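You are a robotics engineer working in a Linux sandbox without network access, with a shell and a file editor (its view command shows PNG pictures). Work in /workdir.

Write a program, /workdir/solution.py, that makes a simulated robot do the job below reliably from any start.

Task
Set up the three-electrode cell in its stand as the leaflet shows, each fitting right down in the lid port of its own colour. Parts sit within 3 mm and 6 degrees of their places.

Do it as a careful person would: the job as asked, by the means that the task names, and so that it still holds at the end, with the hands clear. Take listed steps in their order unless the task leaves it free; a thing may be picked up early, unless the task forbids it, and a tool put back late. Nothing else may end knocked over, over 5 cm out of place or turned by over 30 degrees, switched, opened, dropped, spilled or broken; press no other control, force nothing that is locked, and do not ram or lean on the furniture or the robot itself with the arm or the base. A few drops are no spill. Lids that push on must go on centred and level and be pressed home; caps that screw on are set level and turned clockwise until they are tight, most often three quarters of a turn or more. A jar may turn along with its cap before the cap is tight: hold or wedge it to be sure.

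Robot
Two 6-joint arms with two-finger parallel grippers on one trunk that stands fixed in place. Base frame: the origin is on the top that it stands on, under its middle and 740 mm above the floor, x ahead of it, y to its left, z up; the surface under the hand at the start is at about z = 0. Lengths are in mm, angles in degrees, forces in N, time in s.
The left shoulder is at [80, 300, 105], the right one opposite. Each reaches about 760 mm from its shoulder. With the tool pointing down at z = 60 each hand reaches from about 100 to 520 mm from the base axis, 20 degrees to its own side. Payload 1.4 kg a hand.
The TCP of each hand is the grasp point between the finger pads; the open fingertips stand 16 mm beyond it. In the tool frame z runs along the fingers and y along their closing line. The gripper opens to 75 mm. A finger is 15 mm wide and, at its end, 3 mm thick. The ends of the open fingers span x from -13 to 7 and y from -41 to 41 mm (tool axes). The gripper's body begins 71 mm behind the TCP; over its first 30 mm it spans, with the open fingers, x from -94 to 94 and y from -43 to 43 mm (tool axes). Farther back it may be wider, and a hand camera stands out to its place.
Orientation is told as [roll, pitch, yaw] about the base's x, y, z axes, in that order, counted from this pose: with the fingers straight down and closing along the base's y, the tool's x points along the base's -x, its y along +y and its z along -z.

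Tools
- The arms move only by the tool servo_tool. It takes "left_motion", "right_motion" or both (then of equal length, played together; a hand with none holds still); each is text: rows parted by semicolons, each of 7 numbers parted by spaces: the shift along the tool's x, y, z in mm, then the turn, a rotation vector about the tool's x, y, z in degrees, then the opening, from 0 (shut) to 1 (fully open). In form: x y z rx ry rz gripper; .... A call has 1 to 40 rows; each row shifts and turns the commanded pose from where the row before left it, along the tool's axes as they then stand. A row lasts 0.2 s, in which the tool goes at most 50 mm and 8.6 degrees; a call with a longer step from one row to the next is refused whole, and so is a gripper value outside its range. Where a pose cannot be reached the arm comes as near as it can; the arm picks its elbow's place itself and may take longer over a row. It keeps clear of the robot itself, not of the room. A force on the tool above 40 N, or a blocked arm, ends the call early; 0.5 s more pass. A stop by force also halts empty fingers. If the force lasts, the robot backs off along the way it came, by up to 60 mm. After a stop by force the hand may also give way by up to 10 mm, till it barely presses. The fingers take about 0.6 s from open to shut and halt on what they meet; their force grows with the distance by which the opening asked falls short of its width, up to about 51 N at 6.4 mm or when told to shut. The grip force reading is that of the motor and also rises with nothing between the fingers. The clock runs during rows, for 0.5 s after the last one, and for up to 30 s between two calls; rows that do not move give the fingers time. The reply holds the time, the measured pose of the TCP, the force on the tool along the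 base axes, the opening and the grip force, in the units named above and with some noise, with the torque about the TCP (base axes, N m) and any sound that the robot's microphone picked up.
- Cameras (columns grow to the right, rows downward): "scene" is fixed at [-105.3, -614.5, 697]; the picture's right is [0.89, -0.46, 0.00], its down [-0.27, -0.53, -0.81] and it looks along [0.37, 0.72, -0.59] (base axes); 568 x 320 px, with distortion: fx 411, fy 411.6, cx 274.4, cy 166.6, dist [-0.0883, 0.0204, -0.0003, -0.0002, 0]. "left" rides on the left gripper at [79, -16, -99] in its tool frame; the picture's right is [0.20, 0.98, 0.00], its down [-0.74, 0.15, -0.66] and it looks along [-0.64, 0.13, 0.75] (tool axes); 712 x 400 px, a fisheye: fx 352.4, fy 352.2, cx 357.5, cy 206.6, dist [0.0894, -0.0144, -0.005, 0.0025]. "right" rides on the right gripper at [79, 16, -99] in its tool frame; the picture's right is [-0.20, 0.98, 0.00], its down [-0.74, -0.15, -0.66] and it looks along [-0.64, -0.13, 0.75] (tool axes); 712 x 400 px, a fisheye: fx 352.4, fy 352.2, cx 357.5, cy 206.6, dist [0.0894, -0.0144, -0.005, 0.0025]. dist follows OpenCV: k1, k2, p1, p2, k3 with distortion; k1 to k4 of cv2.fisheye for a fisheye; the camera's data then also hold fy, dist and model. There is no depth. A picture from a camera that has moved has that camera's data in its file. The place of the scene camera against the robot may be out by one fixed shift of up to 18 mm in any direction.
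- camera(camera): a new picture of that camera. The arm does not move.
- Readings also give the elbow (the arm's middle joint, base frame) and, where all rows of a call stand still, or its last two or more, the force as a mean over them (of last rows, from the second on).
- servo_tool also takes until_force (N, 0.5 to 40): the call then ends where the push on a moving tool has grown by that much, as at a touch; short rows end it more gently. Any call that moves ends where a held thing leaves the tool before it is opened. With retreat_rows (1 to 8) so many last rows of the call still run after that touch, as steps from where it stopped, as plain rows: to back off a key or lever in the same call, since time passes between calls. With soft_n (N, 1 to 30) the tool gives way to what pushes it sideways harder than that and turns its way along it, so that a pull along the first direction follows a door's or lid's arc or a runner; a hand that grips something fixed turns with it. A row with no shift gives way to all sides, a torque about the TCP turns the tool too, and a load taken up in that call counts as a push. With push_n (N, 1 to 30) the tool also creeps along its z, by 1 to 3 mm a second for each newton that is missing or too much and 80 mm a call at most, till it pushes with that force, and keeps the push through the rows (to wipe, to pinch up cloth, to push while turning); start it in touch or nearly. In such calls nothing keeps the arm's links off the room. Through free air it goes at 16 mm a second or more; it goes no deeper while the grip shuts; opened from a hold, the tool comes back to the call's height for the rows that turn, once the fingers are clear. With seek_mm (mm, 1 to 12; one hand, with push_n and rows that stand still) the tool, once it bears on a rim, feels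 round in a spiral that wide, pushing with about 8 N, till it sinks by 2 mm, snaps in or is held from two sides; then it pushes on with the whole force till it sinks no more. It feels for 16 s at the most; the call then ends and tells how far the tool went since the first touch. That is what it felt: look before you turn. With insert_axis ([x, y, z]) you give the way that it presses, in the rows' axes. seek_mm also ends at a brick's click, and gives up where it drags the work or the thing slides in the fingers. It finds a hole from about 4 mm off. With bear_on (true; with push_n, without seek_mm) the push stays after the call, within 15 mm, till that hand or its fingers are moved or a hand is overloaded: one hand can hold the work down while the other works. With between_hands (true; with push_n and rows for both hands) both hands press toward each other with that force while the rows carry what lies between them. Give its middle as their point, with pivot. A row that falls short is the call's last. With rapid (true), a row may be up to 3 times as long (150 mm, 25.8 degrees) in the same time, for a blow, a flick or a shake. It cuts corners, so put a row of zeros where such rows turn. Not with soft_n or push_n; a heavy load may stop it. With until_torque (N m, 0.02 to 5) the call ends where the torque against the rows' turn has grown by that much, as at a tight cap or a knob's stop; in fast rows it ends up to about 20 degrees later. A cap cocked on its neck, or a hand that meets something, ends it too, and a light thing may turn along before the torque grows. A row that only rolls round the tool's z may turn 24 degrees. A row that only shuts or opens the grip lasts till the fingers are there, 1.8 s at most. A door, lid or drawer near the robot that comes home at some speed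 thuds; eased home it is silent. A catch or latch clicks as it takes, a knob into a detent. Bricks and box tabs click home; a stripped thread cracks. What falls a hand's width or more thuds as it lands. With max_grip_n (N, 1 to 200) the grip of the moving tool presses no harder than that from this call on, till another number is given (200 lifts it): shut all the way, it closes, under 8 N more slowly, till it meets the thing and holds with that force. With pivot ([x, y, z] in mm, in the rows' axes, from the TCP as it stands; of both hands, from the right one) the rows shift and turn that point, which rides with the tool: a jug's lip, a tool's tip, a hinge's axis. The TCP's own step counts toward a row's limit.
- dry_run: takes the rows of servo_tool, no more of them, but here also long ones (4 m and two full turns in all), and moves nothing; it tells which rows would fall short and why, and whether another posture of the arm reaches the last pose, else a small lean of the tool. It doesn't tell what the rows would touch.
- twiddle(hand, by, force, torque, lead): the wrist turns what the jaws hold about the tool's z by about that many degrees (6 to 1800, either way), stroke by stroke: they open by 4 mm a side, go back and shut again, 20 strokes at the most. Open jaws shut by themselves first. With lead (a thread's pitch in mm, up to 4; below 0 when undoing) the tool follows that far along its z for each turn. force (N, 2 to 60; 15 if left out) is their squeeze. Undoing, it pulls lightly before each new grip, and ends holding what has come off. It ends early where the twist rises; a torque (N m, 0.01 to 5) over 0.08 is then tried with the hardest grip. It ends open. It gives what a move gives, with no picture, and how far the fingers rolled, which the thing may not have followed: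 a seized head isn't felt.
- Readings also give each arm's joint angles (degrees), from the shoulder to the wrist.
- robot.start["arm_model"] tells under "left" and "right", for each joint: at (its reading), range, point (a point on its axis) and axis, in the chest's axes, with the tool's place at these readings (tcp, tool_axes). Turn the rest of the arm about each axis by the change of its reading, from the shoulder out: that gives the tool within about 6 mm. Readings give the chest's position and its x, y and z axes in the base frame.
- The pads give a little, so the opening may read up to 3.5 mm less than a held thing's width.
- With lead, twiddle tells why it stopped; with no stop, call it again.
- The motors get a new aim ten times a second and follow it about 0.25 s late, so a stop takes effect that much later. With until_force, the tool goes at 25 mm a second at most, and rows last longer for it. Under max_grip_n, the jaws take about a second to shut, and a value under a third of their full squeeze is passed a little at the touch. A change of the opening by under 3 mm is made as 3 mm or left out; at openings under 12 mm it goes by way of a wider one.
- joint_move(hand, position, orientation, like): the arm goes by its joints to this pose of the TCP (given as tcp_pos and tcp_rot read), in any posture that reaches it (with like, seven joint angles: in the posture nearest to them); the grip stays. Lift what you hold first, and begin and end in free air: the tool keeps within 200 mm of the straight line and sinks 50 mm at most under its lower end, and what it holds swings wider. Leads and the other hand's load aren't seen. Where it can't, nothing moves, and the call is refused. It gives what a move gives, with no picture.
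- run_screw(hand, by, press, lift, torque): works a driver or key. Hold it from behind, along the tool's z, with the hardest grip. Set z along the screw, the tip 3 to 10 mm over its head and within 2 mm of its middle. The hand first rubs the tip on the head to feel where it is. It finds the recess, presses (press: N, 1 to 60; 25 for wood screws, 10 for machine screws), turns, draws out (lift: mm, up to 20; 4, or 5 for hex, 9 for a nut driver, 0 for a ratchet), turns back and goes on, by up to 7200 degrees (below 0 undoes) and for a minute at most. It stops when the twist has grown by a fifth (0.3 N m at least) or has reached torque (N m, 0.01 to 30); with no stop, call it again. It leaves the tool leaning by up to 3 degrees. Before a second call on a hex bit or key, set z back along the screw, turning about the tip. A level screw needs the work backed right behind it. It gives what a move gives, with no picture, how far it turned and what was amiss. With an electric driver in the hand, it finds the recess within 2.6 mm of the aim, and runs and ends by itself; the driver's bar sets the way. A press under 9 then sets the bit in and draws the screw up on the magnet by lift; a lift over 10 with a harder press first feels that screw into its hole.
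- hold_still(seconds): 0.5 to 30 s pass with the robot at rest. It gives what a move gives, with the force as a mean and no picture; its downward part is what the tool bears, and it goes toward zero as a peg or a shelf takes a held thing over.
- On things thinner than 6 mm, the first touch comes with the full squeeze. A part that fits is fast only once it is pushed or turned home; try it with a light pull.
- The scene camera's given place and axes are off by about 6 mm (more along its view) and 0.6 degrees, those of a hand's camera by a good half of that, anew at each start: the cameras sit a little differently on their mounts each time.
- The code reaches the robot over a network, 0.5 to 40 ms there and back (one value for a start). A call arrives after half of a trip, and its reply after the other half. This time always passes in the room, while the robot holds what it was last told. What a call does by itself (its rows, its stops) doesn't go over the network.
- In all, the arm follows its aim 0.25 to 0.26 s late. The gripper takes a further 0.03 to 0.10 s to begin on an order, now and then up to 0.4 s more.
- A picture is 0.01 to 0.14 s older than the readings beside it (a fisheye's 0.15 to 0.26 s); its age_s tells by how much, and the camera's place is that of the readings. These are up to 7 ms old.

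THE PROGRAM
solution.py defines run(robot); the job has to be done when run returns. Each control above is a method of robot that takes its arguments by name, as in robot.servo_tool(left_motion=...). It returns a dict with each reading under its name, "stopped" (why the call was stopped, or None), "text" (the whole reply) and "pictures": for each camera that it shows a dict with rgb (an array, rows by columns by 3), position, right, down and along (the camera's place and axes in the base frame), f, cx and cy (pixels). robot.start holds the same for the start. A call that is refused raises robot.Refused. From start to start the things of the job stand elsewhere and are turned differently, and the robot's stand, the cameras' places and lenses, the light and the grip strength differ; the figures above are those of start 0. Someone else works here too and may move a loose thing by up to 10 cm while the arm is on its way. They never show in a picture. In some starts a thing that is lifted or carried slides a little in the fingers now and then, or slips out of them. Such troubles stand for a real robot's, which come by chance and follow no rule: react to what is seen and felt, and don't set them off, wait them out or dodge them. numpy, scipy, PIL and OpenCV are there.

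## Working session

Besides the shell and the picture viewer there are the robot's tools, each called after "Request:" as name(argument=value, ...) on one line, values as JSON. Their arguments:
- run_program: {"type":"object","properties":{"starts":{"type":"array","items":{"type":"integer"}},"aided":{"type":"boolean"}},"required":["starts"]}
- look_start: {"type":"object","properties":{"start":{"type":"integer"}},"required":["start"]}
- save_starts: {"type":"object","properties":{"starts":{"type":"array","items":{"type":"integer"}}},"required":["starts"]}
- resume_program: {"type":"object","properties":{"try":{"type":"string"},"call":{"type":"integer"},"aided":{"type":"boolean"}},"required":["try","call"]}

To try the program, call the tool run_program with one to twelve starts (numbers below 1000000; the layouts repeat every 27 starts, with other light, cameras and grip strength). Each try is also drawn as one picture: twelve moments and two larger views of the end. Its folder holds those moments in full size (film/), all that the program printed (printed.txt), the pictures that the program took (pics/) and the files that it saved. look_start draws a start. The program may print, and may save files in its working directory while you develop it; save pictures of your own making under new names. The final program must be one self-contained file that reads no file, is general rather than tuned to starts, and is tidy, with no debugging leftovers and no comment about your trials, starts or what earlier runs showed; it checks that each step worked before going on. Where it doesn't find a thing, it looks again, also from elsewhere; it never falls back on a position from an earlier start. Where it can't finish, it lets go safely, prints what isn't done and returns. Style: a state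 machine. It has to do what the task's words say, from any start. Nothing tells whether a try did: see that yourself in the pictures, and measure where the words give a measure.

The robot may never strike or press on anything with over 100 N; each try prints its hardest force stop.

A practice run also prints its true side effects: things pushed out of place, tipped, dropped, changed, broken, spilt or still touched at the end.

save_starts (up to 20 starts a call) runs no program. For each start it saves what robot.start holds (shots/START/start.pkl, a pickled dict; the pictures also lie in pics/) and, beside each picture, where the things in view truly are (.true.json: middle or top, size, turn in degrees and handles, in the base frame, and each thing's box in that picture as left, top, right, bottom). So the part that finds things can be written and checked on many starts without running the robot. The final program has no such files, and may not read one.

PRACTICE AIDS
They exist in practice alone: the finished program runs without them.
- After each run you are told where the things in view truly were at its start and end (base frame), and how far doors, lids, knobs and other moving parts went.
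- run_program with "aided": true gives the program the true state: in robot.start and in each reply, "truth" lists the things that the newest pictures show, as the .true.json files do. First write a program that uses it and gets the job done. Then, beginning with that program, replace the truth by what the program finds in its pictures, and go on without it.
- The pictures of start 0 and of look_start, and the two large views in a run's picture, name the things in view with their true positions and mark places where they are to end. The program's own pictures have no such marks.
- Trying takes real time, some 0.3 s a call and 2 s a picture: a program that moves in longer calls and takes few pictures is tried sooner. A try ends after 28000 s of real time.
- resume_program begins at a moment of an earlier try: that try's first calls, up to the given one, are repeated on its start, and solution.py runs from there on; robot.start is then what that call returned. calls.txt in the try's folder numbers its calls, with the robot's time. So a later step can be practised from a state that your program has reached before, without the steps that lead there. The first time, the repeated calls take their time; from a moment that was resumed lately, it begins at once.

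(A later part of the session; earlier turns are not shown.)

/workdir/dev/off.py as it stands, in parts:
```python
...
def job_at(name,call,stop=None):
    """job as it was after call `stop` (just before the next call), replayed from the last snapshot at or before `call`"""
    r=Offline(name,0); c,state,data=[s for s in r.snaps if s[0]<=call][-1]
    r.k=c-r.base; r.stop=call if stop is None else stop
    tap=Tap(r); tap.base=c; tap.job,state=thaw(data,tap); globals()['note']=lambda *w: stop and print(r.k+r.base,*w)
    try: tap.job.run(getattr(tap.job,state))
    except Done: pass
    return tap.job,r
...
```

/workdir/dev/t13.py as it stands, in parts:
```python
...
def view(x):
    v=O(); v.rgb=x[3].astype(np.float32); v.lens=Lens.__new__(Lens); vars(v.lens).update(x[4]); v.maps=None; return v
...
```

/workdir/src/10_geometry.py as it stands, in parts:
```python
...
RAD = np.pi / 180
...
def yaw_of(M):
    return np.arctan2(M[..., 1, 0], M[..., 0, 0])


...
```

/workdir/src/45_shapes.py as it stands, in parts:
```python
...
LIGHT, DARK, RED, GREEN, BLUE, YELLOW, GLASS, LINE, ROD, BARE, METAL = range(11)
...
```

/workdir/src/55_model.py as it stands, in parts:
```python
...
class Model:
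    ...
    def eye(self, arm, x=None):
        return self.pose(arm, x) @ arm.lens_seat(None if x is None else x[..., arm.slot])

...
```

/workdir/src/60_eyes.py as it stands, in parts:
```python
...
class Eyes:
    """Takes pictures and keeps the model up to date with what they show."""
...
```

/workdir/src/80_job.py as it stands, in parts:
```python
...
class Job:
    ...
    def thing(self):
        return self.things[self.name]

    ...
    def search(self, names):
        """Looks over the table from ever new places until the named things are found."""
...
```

Request:
run_program(starts=[2003,2004,2005,2006,2007,2008,2009,2010], aided=true)

```text
start 2003: the program ran to its end; ended at 716 s after 300 calls; force stops 0; side effects: none; picture: runs/024_start2003/film.png
truly, at the start (base frame, mm): cell stand middle [263.0, -325.0, 18.0], turned 22.0 degrees; glass cell middle [367.0, -134.0, 35.0], turned 5.0 degrees; counter electrode middle [272.0, -497.0, 73.0], turned -111.0 degrees; reference electrode middle [230.0, -609.0, 80.0], turned -111.0 degrees; working electrode middle [258.0, -534.0, 87.0], turned -111.0 degrees; leaflet middle [573.0, -243.0, 133.0], turned -79.0 degrees; box of nitrile gloves middle [660.0, 200.0, 33.0], turned -86.0 degrees; electrode holder middle [244.0, -572.0, 39.0], turned -111.0 degrees
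truly, at the end (base frame, mm): cell stand middle [263.0, -325.0, 18.0], turned 22.0 degrees; glass cell middle [264.0, -325.0, 50.0], turned -37.0 degrees; cell lid middle [264.0, -325.0, 85.0], turned 22.0 degrees; port stopper middle [270.0, -341.0, 94.0], turned -5.0 degrees; gas tube middle [257.0, -309.0, 83.0], turned -105.0 degrees; counter electrode middle [247.0, -332.0, 90.0], turned 36.0 degrees; reference electrode middle [280.0, -319.0, 97.0], turned -59.0 degrees; working electrode middle [264.0, -325.0, 104.0], turned -35.0 degrees; electrode holder middle [244.0, -572.0, 39.0], turned -111.0 degrees; leaflet middle [573.0, -243.0, 133.0], turned -79.0 degrees
   LET GO ('red', 'carry', 0.6) [253.8, -344.5, 238.8]
   STOP 131 test: let go
Setback: the right arm stopped short (test: let go).
Setback: the red is not where it was.
Setback: the green did not go in.
The cell is set up.
todo [] calls 298 pics 105 real 1251 cpu 123 MB 670 {'ser': 908, 'cam': 196}

start 2004: the program ran to its end; ended at 249 s after 62 calls; force stops 0; side effects: none; picture: runs/024_start2004/film.png
truly, at the start (base frame, mm): cell stand middle [303.0, -306.0, 18.0], turned 170.0 degrees; glass cell middle [159.0, -112.0, 35.0], turned -131.0 degrees; cell lid middle [333.0, -32.0, 10.0], turned 141.0 degrees; port stopper middle [242.0, -563.0, 77.0], turned -128.0 degrees; gas tube middle [193.0, -626.0, 66.0], turned -128.0 degrees; counter electrode middle [292.0, -500.0, 73.0], turned -128.0 degrees; reference electrode middle [217.0, -594.0, 80.0], turned -128.0 degrees; working electrode middle [267.0, -531.0, 87.0], turned -128.0 degrees; leaflet middle [533.0, -415.0, 133.0], turned -99.0 degrees; box of nitrile gloves middle [660.0,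 200.0, 33.0], turned -86.0 degrees; electrode holder middle [242.0, -563.0, 39.0], turned -128.0 degrees
truly, at the end (base frame, mm): cell stand middle [303.0, -306.0, 18.0], turned 170.0 degrees; glass cell middle [23.0, -87.0, 28.0], turned 138.0 degrees; cell lid middle [333.0, -32.0, 10.0], turned 141.0 degrees; port stopper middle [242.0, -563.0, 77.0], turned -128.0 degrees; gas tube middle [193.0, -626.0, 66.0], turned -128.0 degrees; counter electrode middle [292.0, -500.0, 73.0], turned -128.0 degrees; reference electrode middle [217.0, -594.0, 80.0], turned -128.0 degrees; working electrode middle [267.0, -531.0, 87.0], turned -128.0 degrees; electrode holder middle [242.0, -563.0, 39.0], turned -128.0 degrees; leaflet middle [533.0, -415.0, 133.0], turned -99.0 degrees
   LET GO ('cell', 'lift', 0.5, 1) [152.9, -116.7, 85.0]
   STOP 19 test: let go
Setback: the right arm stopped short (test: let go).
Setback: the cell is not where it was.
Setback: no hand can carry the cell to its place.
Setback: no hand can carry the cell to its place.
Setback: no hand can carry the cell to its place.
Not done: cell, lid, black, yellow, red, blue, green.
todo ['cell', 'lid', 'black', 'yellow', 'red', 'blue', 'green'] calls 60 pics 20 real 388 cpu 104 MB 352 {'ser': 207, 'cam': 41}

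start 2005: the program ran to its end; ended at 415 s after 135 calls; force stops 0; side effects: none; picture: runs/024_start2005/film.png
truly, at the start (base frame, mm): cell stand middle [248.0, -237.0, 18.0], turned 152.0 degrees; glass cell middle [204.0, -101.0, 35.0], turned -117.0 degrees; cell lid middle [490.0, -58.0, 10.0], turned 36.0 degrees; port stopper middle [263.0, -487.0, 77.0], turned -122.0 degrees; gas tube middle [220.0, -555.0, 66.0], turned -122.0 degrees; counter electrode middle [306.0, -420.0, 73.0], turned -122.0 degrees; reference electrode middle [241.0, -521.0, 80.0], turned -122.0 degrees; working electrode middle [284.0, -454.0, 87.0], turned -122.0 degrees; electrode holder middle [263.0, -487.0, 39.0], turned -122.0 degrees; box of nitrile gloves middle [660.0, 200.0, 33.0], turned -86.0 degrees
truly, at the end (base frame, mm): cell stand middle [248.0, -237.0, 18.0], turned 152.0 degrees; glass cell middle [240.0, -143.0, 43.0], turned -136.0 degrees; cell lid middle [490.0, -58.0, 10.0], turned 36.0 degrees; port stopper middle [263.0, -487.0, 77.0], turned -122.0 degrees; gas tube middle [220.0, -555.0, 66.0], turned -122.0 degrees; counter electrode middle [306.0, -420.0, 73.0], turned -122.0 degrees; reference electrode middle [241.0, -521.0, 80.0], turned -122.0 degrees; working electrode middle [284.0, -454.0, 87.0], turned -122.0 degrees; electrode holder middle [263.0, -487.0, 39.0], turned -122.0 degrees; leaflet middle [558.0, -369.0, 133.0], turned -84.0 degrees
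   LET GO ('cell', 'carry', 0.35) [230.9, -161.8, 148.1]
   STOP 32 test: let go
Setback: the right arm stopped short (test: let go).
Setback: the cell is not where it was.
Setback: the cell is not to be found.
Setback: the cell is not to be found.
Setback: the cell is not to be found.
Not done: cell, lid, black, yellow, red, blue, green.
todo ['cell', 'lid', 'black', 'yellow', 'red', 'blue', 'green'] calls 132 pics 56 real 591 cpu 108 MB 343 {'ser': 338, 'cam': 108}

start 2006: the program ran to its end; ended at 510 s after 223 calls; force stops 0; side effects: none; picture: runs/024_start2006/film.png
truly, at the start (base frame, mm): cell stand middle [253.0, -212.0, 18.0], turned 144.0 degrees; glass cell middle [413.0, -270.0, 35.0], turned -48.0 degrees; cell lid middle [170.0, -62.0, 10.0], turned -178.0 degrees; port stopper middle [181.0, -468.0, 77.0], turned -91.0 degrees; gas tube middle [180.0, -548.0, 66.0], turned -91.0 degrees; counter electrode middle [182.0, -388.0, 73.0], turned -91.0 degrees; reference electrode middle [181.0, -508.0, 80.0], turned -91.0 degrees; working electrode middle [182.0, -428.0, 87.0], turned -91.0 degrees; leaflet middle [587.0, -379.0, 133.0], turned -93.0 degrees; box of nitrile gloves middle [660.0, 200.0, 33.0], turned -86.0 degrees; electrode holder middle [181.0, -468.0, 39.0], turned -91.0 degrees
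truly, at the end (base frame, mm): cell stand middle [253.0, -212.0, 18.0], turned 144.0 degrees; glass cell middle [253.0, -212.0, 50.0], turned -63.0 degrees; cell lid middle [253.0, -213.0, 85.0], turned 143.0 degrees; port stopper middle [264.0, -199.0, 94.0], turned 34.0 degrees; gas tube middle [243.0, -227.0, 83.0], turned 35.0 degrees; counter electrode middle [268.0, -224.0, 90.0], turned -10.0 degrees; reference electrode middle [240.0, -203.0, 97.0], turned 0.0 degrees; working electrode middle [254.0, -213.0, 104.0], turned -48.0 degrees; electrode holder middle [181.0, -468.0, 39.0], turned -91.0 degrees; leaflet middle [587.0, -379.0, 133.0], turned -93.0 degrees
   TRUTH moved 2 glass cell [413.0, -270.0, 35.0] [366.0, -327.0, 35.0] 0
   LET GO ('cell', 'lift', 0.9) [366.2, -328.8, 152.7]
   STOP 17 test: let go
Setback: the right arm stopped short (test: let go).
Setback: the cell is not where it was.
   LET GO ('lid', 'carry', 1.0) [248.0, -209.1, 185.9]
   STOP 59 test: let go
Setback: the right arm stopped short (test: let go).
The cell is set up.
todo [] calls 217 pics 77 real 867 cpu 90 MB 691 {'ser': 600, 'cam': 147}

start 2007: the program ran to its end; ended at 727 s after 270 calls; force stops 0; side effects: none; picture: runs/024_start2007/film.png
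truly, at the start (base frame, mm): cell stand middle [236.0, 209.0, 18.0], turned -27.0 degrees; glass cell middle [171.0, 343.0, 35.0], turned 77.0 degrees; cell lid middle [195.0, 533.0, 10.0], turned 35.0 degrees; port stopper middle [186.0, -30.0, 77.0], turned -59.0 degrees; gas tube middle [227.0, -98.0, 66.0], turned -59.0 degrees; counter electrode middle [144.0, 38.0, 73.0], turned -59.0 degrees; reference electrode middle [206.0, -64.0, 80.0], turned -59.0 degrees; working electrode middle [165.0, 4.0, 87.0], turned -59.0 degrees; cap middle [660.0, -260.0, 129.0], turned -80.0 degrees; leaflet middle [601.0, 108.0, 133.0], turned -110.0 degrees; lab bottle middle [660.0, -260.0, 68.0], turned -80.0 degrees; conical flask middle [660.0, -380.0, 73.0], turned -90.0 degrees; electrode holder middle [186.0, -30.0, 39.0], turned -59.0 degrees
truly, at the end (base frame, mm): cell stand middle [236.0, 209.0, 18.0], turned -27.0 degrees; glass cell middle [237.0, 210.0, 50.0], turned -10.0 degrees; cell lid middle [237.0, 210.0, 85.0], turned -28.0 degrees; port stopper middle [229.0, 195.0, 94.0], turned -41.0 degrees; gas tube middle [246.0, 225.0, 83.0], turned -33.0 degrees; counter electrode middle [222.0, 218.0, 90.0], turned 8.0 degrees; reference electrode middle [253.0, 202.0, 97.0], turned -17.0 degrees; working electrode middle [207.0, 84.0, 10.0], turned -60.0 degrees; electrode holder middle [186.0, -30.0, 39.0], turned -59.0 degrees; cap middle [660.0, -260.0, 129.0], turned -80.0 degrees
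Setback: the cell has moved.
Setback: the lid has moved.
   LET GO ('black', 'lift', 0.9) [181.2, -27.1, 164.9]
   STOP 78 test: let go
Setback: the left arm stopped short (test: let go).
   LET GO ('green', 'carry', 0.5) [198.1, 119.3, 289.7]
   STOP 240 test: let go
Setback: the left arm stopped short (test: let go).
Setback: the green is not where it was.
Setback: no hand can carry the green to its place.
Setback: no hand can carry the green to its place.
Setback: no hand can carry the green to its place.
Not done: green.
todo ['green'] calls 266 pics 85 real 1283 cpu 283 MB 677 {'ser': 805, 'cam': 160}

start 2008: the program ran to its end; ended at 696 s after 286 calls; force stops 0; side effects: none; picture: runs/024_start2008/film.png
truly, at the start (base frame, mm): cell stand middle [298.0, -299.0, 18.0], turned 19.0 degrees; glass cell middle [177.0, -153.0, 35.0], turned -120.0 degrees; cell lid middle [266.0, -27.0, 10.0], turned -1.0 degrees; port stopper middle [245.0, -514.0, 77.0], turned -69.0 degrees; gas tube middle [273.0, -589.0, 66.0], turned -69.0 degrees; counter electrode middle [216.0, -439.0, 73.0], turned -69.0 degrees; reference electrode middle [259.0, -552.0, 80.0], turned -69.0 degrees; working electrode middle [231.0, -477.0, 87.0], turned -69.0 degrees; leaflet middle [572.0, -410.0, 133.0], turned -71.0 degrees; electrode holder middle [245.0, -514.0, 39.0], turned -69.0 degrees; box of nitrile gloves middle [660.0, 200.0, 33.0], turned -86.0 degrees
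truly, at the end (base frame, mm): cell stand middle [287.0, -242.0, 18.0], turned 32.0 degrees; glass cell middle [287.0, -242.0, 50.0], turned -146.0 degrees; cell lid middle [287.0, -242.0, 85.0], turned 32.0 degrees; port stopper middle [296.0, -257.0, 94.0], turned 22.0 degrees; gas tube middle [278.0, -227.0, 83.0], turned 27.0 degrees; counter electrode middle [272.0, -251.0, 90.0], turned 16.0 degrees; reference electrode middle [301.0, -233.0, 97.0], turned -15.0 degrees; working electrode middle [286.0, -242.0, 104.0], turned 9.0 degrees; electrode holder middle [245.0, -514.0, 39.0], turned -69.0 degrees; leaflet middle [572.0, -410.0, 133.0], turned -71.0 degrees
   TRUTH moved 32 cell stand [298.0, -299.0, 18.0] [287.0, -242.0, 18.0] 0
Setback: the place for the cell has moved.
   LET GO ('black', 'carry', 0.5) [310.8, -388.4, 165.5]
   STOP 89 test: let go
Setback: the right arm stopped short (test: let go).
Setback: the black is not where it was.
The cell is set up.
todo [] calls 284 pics 95 real 1151 cpu 124 MB 624 {'ser': 812, 'cam': 174}

start 2009: the program ran to its end; ended at 530 s after 213 calls; force stops 0; side effects: ec gas is still touched; picture: runs/024_start2009/film.png
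truly, at the start (base frame, mm): cell stand middle [371.0, -222.0, 18.0], turned 97.0 degrees; glass cell middle [224.0, -214.0, 35.0], turned -133.0 degrees; cell lid middle [197.0, -14.0, 10.0], turned -136.0 degrees; port stopper middle [263.0, -505.0, 77.0], turned -100.0 degrees; gas tube middle [250.0, -584.0, 66.0], turned -100.0 degrees; counter electrode middle [277.0, -427.0, 73.0], turned -100.0 degrees; reference electrode middle [256.0, -545.0, 80.0], turned -100.0 degrees; working electrode middle [270.0, -466.0, 87.0], turned -100.0 degrees; electrode holder middle [263.0, -505.0, 39.0], turned -100.0 degrees; box of nitrile gloves middle [660.0, 200.0, 33.0], turned -86.0 degrees
truly, at the end (base frame, mm): cell stand middle [371.0, -222.0, 18.0], turned 97.0 degrees; glass cell middle [371.0, -222.0, 50.0], turned -122.0 degrees; cell lid middle [371.0, -222.0, 85.0], turned 15.0 degrees; port stopper middle [388.0, -218.0, 94.0], turned 32.0 degrees; gas tube middle [344.0, -222.0, 405.0], turned -120.0 degrees; counter electrode middle [277.0, -427.0, 73.0], turned -100.0 degrees; reference electrode middle [256.0, -545.0, 80.0], turned -100.0 degrees; working electrode middle [270.0, -466.0, 87.0], turned -100.0 degrees; leaflet middle [613.0, -222.0, 133.0], turned -98.0 degrees; electrode holder middle [263.0, -505.0, 39.0], turned -100.0 degrees
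   TEXT 15 ["right hand out of reach, approached as far as the arm can: row 10 (row 10: the arm would meet the robot's body; short by 6.0 mm and 1.0 degrees)"]
Setback: the right arm stopped short (out of reach).
Setback: the place for the black has moved.
   TRUTH moved 113 cell lid [371.0, -222.0, 85.0] [371.0, -224.0, 85.0] 0
   LET GO ('yellow', 'carry', 0.5) [367.1, -411.2, 202.2]
   STOP 141 test: let go
Setback: the right arm stopped short (test: let go).
Setback: the yellow is not where it was.
   TRUTH moved 193 cell lid [369.0, -221.0, 85.0] [371.0, -222.0, 85.0] 0
   TRUTH moved 193 port stopper [386.0, -217.0, 94.0] [388.0, -218.0, 94.0] 0
Setback: the yellow did not go in.
Setback: the yellow cannot be set down there as it is held.
Setback: the yellow cannot be set down there as it is held.
Setback: the yellow cannot be set down there as it is held.
Setback: the yellow cannot be set down there as it is held.
Setback: the yellow cannot be set down there as it is held.
Setback: the yellow cannot be set down there as it is held.
Setback: the yellow cannot be set down there as it is held.
Setback: the yellow cannot be set down there as it is held.
Setback: the yellow cannot be set down there as it is held.
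Setback: the yellow cannot be set down there as it is held.
Setback: the yellow cannot be set down there as it is held.
Setback: the yellow cannot be set down there as it is held.
Setback: the yellow cannot be set down there as it is held.
Setback: the yellow cannot be set down there as it is held.
Setback: the yellow cannot be set down there as it is held.
Setback: the yellow cannot be set down there as it is held.
Setback: the yellow cannot be set down there as it is held.
Not done: yellow, red, blue, green.
todo ['yellow', 'red', 'blue', 'green'] calls 211 pics 61 real 888 cpu 93 MB 607 {'ser': 647, 'cam': 114}

start 2010: the program ran to its end; ended at 622 s after 226 calls; force stops 0; side effects: none; picture: runs/024_start2010/film.png
truly, at the start (base frame, mm): cell stand middle [284.0, -316.0, 18.0], turned 19.0 degrees; glass cell middle [280.0, -172.0, 35.0], turned 152.0 degrees; cell lid middle [178.0, -59.0, 10.0], turned -80.0 degrees; port stopper middle [292.0, -552.0, 77.0], turned -73.0 degrees; gas tube middle [315.0, -628.0, 66.0], turned -73.0 degrees; counter electrode middle [269.0, -475.0, 73.0], turned -73.0 degrees; reference electrode middle [304.0, -590.0, 80.0], turned -73.0 degrees; working electrode middle [281.0, -514.0, 87.0], turned -75.0 degrees; electrode holder middle [292.0, -552.0, 39.0], turned -73.0 degrees; box of nitrile gloves middle [660.0, 200.0, 33.0], turned -86.0 degrees
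truly, at the end (base frame, mm): cell stand middle [284.0, -316.0, 18.0], turned 19.0 degrees; glass cell middle [284.0, -316.0, 50.0], turned 139.0 degrees; cell lid middle [284.0, -315.0, 85.0], turned 18.0 degrees; port stopper middle [290.0, -332.0, 94.0], turned -1.0 degrees; gas tube middle [279.0, -299.0, 83.0], turned -27.0 degrees; counter electrode middle [268.0, -321.0, 90.0], turned -10.0 degrees; reference electrode middle [210.0, -295.0, 21.0], turned 142.0 degrees; working electrode middle [281.0, -513.0, 87.0], turned -75.0 degrees; electrode holder middle [292.0, -552.0, 39.0], turned -73.0 degrees; leaflet middle [592.0, -392.0, 133.0], turned -100.0 degrees
Setback: the cell has moved.
   LET GO ('yellow', 'lift', 0.9) [322.3, -609.3, 192.3]
   STOP 120 test: let go
Setback: the right arm stopped short (test: let go).
   LET GO ('blue', 'carry', 1.0) [299.8, -306.7, 253.3]
   STOP 204 test: let go
Setback: the right arm stopped short (test: let go).
Setback: the blue is not where it was.
Setback: no hand can carry the blue to its place.
Setback: no hand can carry the blue to its place.
Setback: no hand can carry the blue to its place.
Not done: blue, green.
todo ['blue', 'green'] calls 222 pics 74 real 1144 cpu 254 MB 604 {'ser': 708, 'cam': 142}
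```

```bash
cd /workdir; sed -n '/-- choose cell/,/-- lift yellow/p' runs/024_start2009/notes.txt | grep -v "stroke\|down" | awk '{k=$3" "$4" "$5" "$6" "$7; if($2=="truth"){ if(k==p) next; p=k} print}' | cut -c1-120 | sed -n 1,125p
```

```text
17 -- choose cell
17 right tilt 20 rise 62
17 -- approach cell
19    look r sta+ gre+ blu+ red+ bla+ rac+
21    look r sta+ gre+ red+ bla+ rac+ cel+
21 -- grasp cell
22 grip miss [ 0.3 -1.6 -1.3]
24 grip miss [ 0.3 -0.9  0.9]
25 width 56.4 23.0
25 -- lift cell
26       truth [223.0, -215.0, 95.0] -133.0 1 inhand [ 4.2 -5.1 11. ]
26 -- carry cell
27       truth [369.0, -222.0, 107.0] -118.0 1 inhand [ 6.4 -4.4 10.5]
28       fit cell 0.65 n163 su1 [-0.3  0.1  1.1 -0.1 -0.5  0.1]
28    look r sta+ cel+
29       truth [370.0, -222.0, 108.0] -118.0 1 inhand [ 6.1 -4.1 10.8]
30       fit cell 0.60 n172 su3 [ 0.1 -0.4 -1.   0.   0.1  0.1]
30    look l sta+ cel+
30 -- align cell
31       truth [370.0, -222.0, 73.0] -118.0 1 inhand [ 5.8 -4.5 10.4]
32       fit cell 0.64 n173 su1 [ 0.4 -0.4  0.1 -0.   0.  -0. ]
32    look l sta+ cel+
33       fit cell 0.64 n163 su0 [-0.  -0.   0.1  0.   0.  -0. ]
33    look r sta+ cel+
33 offset [ 1.2  -0.34 24.53] [0.13 0.12 0.14] lean 0.7
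34       truth [371.0, -224.0, 89.0] -117.0 1 inhand [ 6.8 -3.5 11.1]
35       truth [371.0, -219.0, 70.0] -116.0 1 inhand [ 6.  -3.4 10.9]
36       truth [373.0, -226.0, 91.0] -118.0 0 inhand [ 6.4 -4.3 11.6]
37       truth [371.0, -221.0, 72.0] -117.0 0 inhand [ 6.  -4.  11.1]
38       fit cell 0.62 n172 su5 [-0.2  0.6 -0.8  0.   0.1  0. ]
38    look l sta+ cel+
38 offset [ 0.16 -1.64 23.13] [0.24 0.26 0.22] lean 0.3
39       truth [374.0, -227.0, 92.0] -118.0 0 inhand [ 5.2 -4.1 10.7]
40       truth [372.0, -222.0, 73.0] -117.0 0 inhand [ 5.4 -4.  10.6]
41       fit cell 0.61 n173 su2 [-0.1 -0.5  0.2  0.  -0.   0. ]
41    look l sta+ cel+
41 offset [-0.25  0.38 24.23] [0.28 0.31 0.25] lean 0.3
41 -- enter cell
42       truth [373.0, -227.0, 93.0] -118.0 0 inhand [ 5.4 -4.  10.7]
43       truth [372.0, -222.0, 60.0] -117.0 1 inhand [ 5.7 -4.1 10.4]
43 entered [-0.43 -0.22 10.93] [ 1.   0.4 -0.9]
44       fit cell 0.49 n129 su11 [ 3.7 -0.  -2.1 -0.1 -0.3 -0. ]
44    look l sta+ cel+
44 seen [-4.26 -0.34  8.9 ] lean 0.4
44 -- lower cell
45       truth [370.0, -222.0, 51.0] -117.0 0 inhand [ 6.7 -5.3 11.1]
46       fit cell 0.49 n108 su0 [-0.2 -0.  -0.   0.1  0.1 -0. ]
46    look l sta+ cel+
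46 seen [-2.52 -1.21  0.78] lean 0.3 lid 19.8 [  74.4 -260.7]
46 -- release cell
47       truth [370.0, -222.0, 50.0] -117.0 0 inhand [ 6.9 -4.9 12.2]
48 -- check cell
49    look r cel+
50    look l sta+ cel+
50 sits cell [ 0.47 -0.05  0.28] lean 0.1 lid 19.8 [  74.4 -260.7]
50 -- choose cell
50 label -58.808900847311115
50 right tilt 20 rise 44
50 -- approach lid
53    look r lid+
55    look r lid+
55 -- grasp lid
56 grip miss [2.1 1.2 1.6]
58 grip miss [0.8 0.3 0.4]
59 width 58.0 33.2
59 -- lift lid
60       truth [197.0, -15.0, 53.0] -136.0 0 inhand [ 1.4  6.3 14.9]
60 -- carry lid
61       truth [373.0, -223.0, 120.0] 24.0 1 inhand [ 0.4 -5.6 19.6]
62       fit lid 0.94 n201 su8 [-0.   0.  -4.4 -1.5 -0.8 -0.2]
62    look r lid+ gre+ blu+ red+ yel+ rac+ cel+
63       truth [372.0, -223.0, 120.0] 24.0 1 inhand [ 1.6 -5.7 20.2]
64       fit lid 0.84 n194 su1 [ 0.1 -0.3 -0.3 -0.1  0.  -0. ]
64    look l sta+ lid+ cel+
64 -- align lid
65       truth [371.0, -223.0, 100.0] 24.0 0 inhand [ 2.1 -5.1 19.6]
66       fit lid 0.94 n193 su1 [ 0.2 -0.1 -0.3 -0.1 -0.  -0. ]
66    look l sta+ lid+ cel+
67       fit lid 0.94 n207 su0 [-0.1  0.1  0.1  0.1 -0.   0. ]
67    look r lid+ gre+ blu+ red+ yel+ rac+ cel+
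67 offset [ 0.7  -0.95 14.35] [0.11 0.2  0.15] lean 0.3
68       truth [372.0, -228.0, 122.0] 23.0 1 inhand [ 1.6 -4.6 19.9]
69       truth [370.0, -222.0, 98.0] 24.0 0 inhand [ 1.8 -4.8 19.6]
70       fit lid 0.91 n192 su1 [-0.2 -0.1  0.2 -0.1  0.  -0. ]
70    look l sta+ lid+ cel+
70 offset [-0.34  0.32 12.7 ] [0.19 0.38 0.18] lean 0.4
70 -- enter lid
71       truth [370.0, -222.0, 116.0] 24.0 0 inhand [ 1.7 -4.6 20.1]
72       truth [370.0, -222.0, 87.0] 24.0 1 inhand [ 2.5 -5.3 19.7]
72 entered [0.57 0.05 1.88] [-1.8 -0.1 -1.9]
73       truth [371.0, -222.0, 87.0] 24.0 1 inhand [ 1.8 -4.6 19.9]
73       fit lid 0.92 n191 su0 [-0.  -0.2 -0.3 -0.3 -0.1  0.1]
73    look l sta+ lid+ cel+
73 seen [0.91 0.07 1.51] lean 1.1
73 -- lower lid
74       truth [371.0, -222.0, 85.0] 24.0 0 inhand [ 2.5 -4.5 19.7]
75       fit lid 0.91 n191 su0 [-0.2 -0.2 -0.2 -0.1 -0.   0. ]
75    look l sta+ lid+ cel+
75 seen [ 0.69 -0.92 -0.62] lean 0.5 lid -0.3 [-0.1 -0.5]
75 -- release lid
77 -- check lid
78    look r lid+ gre+ blu+ red+ yel+ rac+
79    look l sta+ lid+ cel+
79 sits lid [ 0.48 -0.45 -0.57] lean 0.2 lid -0.3 [-0.2  0.1]
79 -- choose lid
79 right tilt 20 rise 63
79 -- approach black
81    look r gre+ blu+ bla+ yel+ rac+
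83    look r gre+ blu+ bla+ rac+
83 -- grasp black
84 grip miss [ 2.1 -1.7  0.6]
86 grip miss [-0.1 -2.6 -0.1]
88 grip miss [ 0.6 -1.5 -0.5]
90 grip miss [ 0.8 -0.   0.7]
91 width 11.2 37.5
91 -- lift black
92       truth [265.0, -504.0, 140.0] -100.0 0 inhand [ 1.1 -0.8 23.4]
92 -- carry black
93       truth [377.0, -240.0, 138.0] 16.0 2 inhand [ 7.4 -3.3 21.1]
94       fit black 0.92 n38 su4 [ 0.9 -0.2 -0.2 -0.4 -4.  -0. ]
94    look r lid+ bla+
95       truth [378.0, -240.0, 138.0] 17.0 2 inhand [ 7.5 -3.9 22.1]
96       fit black 0.96 n46 su3 [-0.7 -0.9  0.   0.1  0.7 -0. ]
96    look l sta+ lid+ cel+ bla+
96 Setback: the place for the black has moved.
```

```bash
cd /workdir/dev; head -24 ../runs/024_start2009/notes.txt | cut -c1-150; cat > t23.py <<'E'
from off import *
import sys
run=sys.argv[1]; stop=int(sys.argv[2])
old=Eyes.fit
def fit(self,view,thing,M,spread):
    f=old(self,view,thing,M,spread)
    if thing.name=='stand' and f.count>5:
        W=self.model.eye(view.arm)@f.M
        d=f.E[:,9]==DARK if hasattr(f,'good') else None
        sys.stdout.write('@%d %s %.2f n%d sh%.2f su%.0f %s yaw %.0f plate %s\n'%(self.robot.base+len(self.robot.log),view.arm.side[0],f.support,f.count,f.share,f.surprise,W[:3,3].round(),yaw_of(W)/RAD,'%d/%d'%(f.good[d].sum(),d.sum()) if d is not None else ''))
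    return f
Eyes.fit=fit
j,r=job_at(run,0,stop)
E
python3 t23.py 024_start2009 30 | grep @
```

```text
0 -- survey None
4    look l sta+ lid+ cel+
6    look r sta+ lid+
8    look l 
10    look r sta+ gre+ blu+ red+ bla+ yel+ rac+
10 -- choose None
10 right tilt 20 rise 62
10 -- approach cell
12    look r sta+ gre+ red+ rac+
14    look r sta+ lid+ gre+ red+ rac+ cel+
14 -- grasp cell
15    TEXT 15 ["right hand out of reach, approached as far as the arm can: row 10 (row 10: the arm would meet the robot's body; short by 6.0 mm and 1.
15 Setback: the right arm stopped short (out of reach).
15 -- recover cell
17 -- choose cell
17 right tilt 20 rise 62
17 -- approach cell
19    look r sta+ gre+ blu+ red+ bla+ rac+
21    look r sta+ gre+ red+ bla+ rac+ cel+
21 -- grasp cell
22 grip miss [ 0.3 -1.6 -1.3]
24 grip miss [ 0.3 -0.9  0.9]
25 width 56.4 23.0
25 -- lift cell
@4 l 0.68 n216 sh1.00 su13 [ 346. -203.  -42.] yaw -157 plate 9/52
@4 l 0.68 n196 sh1.00 su0 [ 347. -204.  -43.] yaw -157 plate 9/52
@6 r 0.59 n232 sh1.00 su3 [ 375. -231.   -2.] yaw -153 plate 7/82
@10 r 0.68 n196 sh0.79 su7 [ 367. -215.    0.] yaw -156 plate 5/54
@12 r 0.61 n226 sh0.97 su0 [ 372. -216.   -0.] yaw -156 plate 8/76
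@14 r 0.73 n178 sh0.83 su0 [ 371. -217.   -1.] yaw -156 plate 5/50
@19 r 0.60 n225 sh0.97 su1 [ 372. -216.   -0.] yaw -156 plate 8/76
@21 r 0.74 n176 sh0.83 su0 [ 372. -218.   -0.] yaw -156 plate 4/46
@28 r 0.69 n80 sh0.35 su1 [ 372. -216.   -0.] yaw -156 plate 3/28
@30 l 0.65 n205 sh0.93 su0 [ 374. -218.    1.] yaw -156 plate 5/58
```

```bash
cd /workdir/dev; cat > /tmp/s.sh <<'E'
for r in "$@"; do python3 t23.py $r 110 2>&1 | grep @ | python3 -c "
import sys,re
v=[]
for l in sys.stdin:
    m=re.search(r'@(\d+) . ([\d.]+) n(\d+).*plate (\d+)/(\d+)',l)
    if m and float(m[2])>0.5: v.append((int(m[4])/max(1,int(m[5])),m[4]+'/'+m[5]+'@'+m[1]))
v.sort(); print('$r',len(v),' '.join(b for a,b in v[:7]))"; done
E
(bash /tmp/s.sh 024_start2003 024_start2005 024_start2006 024_start2007 021_start2000 021_start2001 > /tmp/a.txt) & bash /tmp/s.sh 024_start2008 024_start2010 023_start2009 022_start1006 021_start2002 022_start2004 > /tmp/b.txt; wait; cat /tmp/a.txt /tmp/b.txt
```

```text
024_start2003 26 24/45@45 30/45@40 29/41@24 40/55@65 41/55@52 41/55@54 41/55@60
024_start2005 11 16/27@24 46/73@4 46/73@4 58/82@40 31/33@28 34/36@36 10/10@12
024_start2006 29 24/36@39 18/26@55 53/75@4 53/75@4 36/50@47 49/68@80 50/69@78
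024_start2007 29 30/60@97 31/60@107 31/60@99 30/52@61 30/52@64 30/52@66 30/52@70
021_start2000 0 
021_start2001 0 
024_start2008 36 13/44@93 31/45@59 18/24@80 23/30@69 52/66@77 53/66@72 53/66@75
024_start2010 19 19/32@48 26/38@30 27/35@14 21/27@41 54/66@36 56/67@29 56/67@33
023_start2009 0 
022_start1006 0 
021_start2002 0 
022_start2004 0 
```

```bash
cd /workdir; sed -n '/-- retrieve yellow/,$p' runs/024_start2009/notes.txt | grep -v "stroke\|down" | awk '{k=$3" "$4" "$5" "$6" "$7; if($2=="truth"){ if(k==p) next; p=k} print}' | cut -c1-130 | grep -v "^1[78][0-9]  *truth" | sed -n 1,62p; echo; sed -n '/-- retrieve red/,/-- choose red.*XX/p' runs/024_start2003/notes.txt | grep "found\|tilt\|grip miss\|width\|-- lift" | head -20 | cut -c1-200
```

```text
141 -- retrieve yellow
145    look r gre+ blu+ yel- rac+
147    look r sta+ lid+ cel+ bla+ yel-
147 Setback: the yellow is not where it was.
147 -- recover yellow
149 -- choose yellow
151       found []
151    look r sta+ lid+ gre+ blu+ red+ rac+ cel+ bla+
153       found [(np.float64(0.9), np.float64(1.0), np.int64(42), array([ 364., -460.,    6.]), array([-0.4, -0.9,  0. ]))]
153    look r sta+ lid+ cel+ yel+
153 right tilt 90 rise 88
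153 -- approach yellow
155       found [(np.float64(0.95), np.float64(0.35), np.int64(65), array([ 364., -464.,    6.]), array([-0.7, -0.7,  0. ]))]
155    look r gre+ red+ rac+ yel+
157       found [(np.float64(0.92), np.float64(0.8), np.int64(65), array([ 365., -464.,    6.]), array([-0.7, -0.7,  0. ]))]
157    look r gre+ red+ rac+ yel+
157 -- grasp yellow
158 grip miss [ 2.  -2.5  3.3]
160 grip miss [ 2.4 -1.9  2.4]
162 grip miss [ 1.9 -1.2  1.5]
164 grip miss [ 3.  -0.4  1.5]
165 width 11.2 34.4
165 -- lift yellow
166       truth [369.0, -458.0, 93.0] 37.0 88 inhand [33.2  0.1 13.9]
166 -- carry yellow
167       truth [349.0, -226.0, 173.0] -116.0 1 inhand [37.2  3.8 10.6]
168       fit yellow 0.50 n40 su3 [-1.7  0.5 -0.5  0.1 -0.2  0. ]
168       fit yellow 0.53 n40 su2 [-2.7  0.6 -1.   0.3  0.6  0.1]
168    look r yel-
169       truth [349.0, -227.0, 174.0] -116.0 1 inhand [36.8  3.6  8.6]
170       fit yellow 0.96 n51 su2 [-0.5  1.4  0.   0.6  0.3  0.1]
170    look l sta+ lid+ cel+ bla+ yel+
170 -- align yellow
172       fit yellow 0.96 n52 su4 [ 1.   1.3 -0.7  0.5 -0.4  0.1]
172    look l sta+ lid+ cel+ bla+ yel+
172 offset [ 4.36  4.94 63.74] [0.99 0.17 0.79] lean 1.3
174       fit yellow 0.78 n45 su5 [ 0.8  0.7  0.7 -0.8  1.1  0.1]
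174    look l sta+ lid+ cel+ bla+ yel+
174 offset [ 4.65  5.92 63.62] [0.3  0.29 0.21] lean 1.5
181       fit yellow 0.81 n47 su6 [-0.8  1.2 -1.2  0.2 -0.1  0.1]
181    look l sta+ lid+ bla+ yel+
181 offset [ 2.45  2.65 63.44] [0.36 0.42 0.24] lean 2.6
186       fit yellow 0.38 n47 su12 [ 0.8 -0.2  1.3 -0.1 -0.1 -0.1]
186       fit yellow 0.76 n47 su2 [ 0.8  0.1  3.5 -0.1 -0.1  0. ]
186    look l sta+ lid+ cel+ bla+ yel+
186 offset [ 3.46  5.56 63.46] [0.49 0.64 0.31] lean 5.9
190       truth [354.0, -228.0, 148.0] -120.0 1 inhand [36.7 -0.1  8.7]
191       fit yellow 0.76 n49 su5 [-0.9  1.1 -1.   0.1  0.1  0.1]
191    look l sta+ lid+ bla+ yel+
191 offset [-0.87  0.95 66.71] [0.44 0.58 0.25] lean 0.8
191 -- enter yellow
192       truth [354.0, -232.0, 164.0] -121.0 1 inhand [35.6  0.2  9.6]
193    TRUTH moved 193 cell lid [369.0, -221.0, 85.0] [371.0, -222.0, 85.0] 0
193    TRUTH moved 193 port stopper [386.0, -217.0, 94.0] [388.0, -218.0, 94.0] 0
193       truth [356.0, -227.0, 145.0] -120.0 3 inhand [35.9  0.2  9.5]
193 entered [-1.99 -3.14 63.52] [-1.3 -0.6  2.9]
194       fit yellow 0.78 n50 su0 [-0.2  0.5 -0.3  0.   0.2  0.1]
194    look l sta+ lid+ cel+ bla+ yel+
194 seen [-1.73 -1.71 63.28] lean 3.2
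194 Setback: the yellow did not go in.
194 -- recover yellow
195       truth [356.0, -227.0, 163.0] -120.0 4 inhand [36.3  0.2  9.6]

141       found []
143       found [(np.float64(0.96), np.float64(1.0), np.int64(80), array([ 293., -447.,    5.]), array([ 1. , -0.1,  0. ]))]
143 right tilt 84 rise 108
146       found [(np.float64(0.96), np.float64(0.6), np.int64(81), array([ 289., -446.,    5.]), array([ 1. , -0.2,  0. ]))]
148       found [(np.float64(1.0), np.float64(0.9), np.int64(81), array([ 289., -446.,    5.]), array([ 1. , -0.2,  0. ]))]
149 grip miss [-0.3  0.2  0.1]
150 width 11.2 35.8
150 -- lift red
169 right tilt 28 rise 88
172 grip miss [-1.8  1.1 -0.5]
174 grip miss [-0.7  1.5 -0.2]
176 grip miss [-1.   0.2 -0.2]
177 width 11.2 36.2
177 -- lift red
207 right tilt 28 rise 88
210 grip miss [-1.5  1.  -3.7]
212 grip miss [0.5 1.  0.8]
214 grip miss [0.2 0.2 0.2]
215 width 11.2 35.3
215 -- lift blue
```

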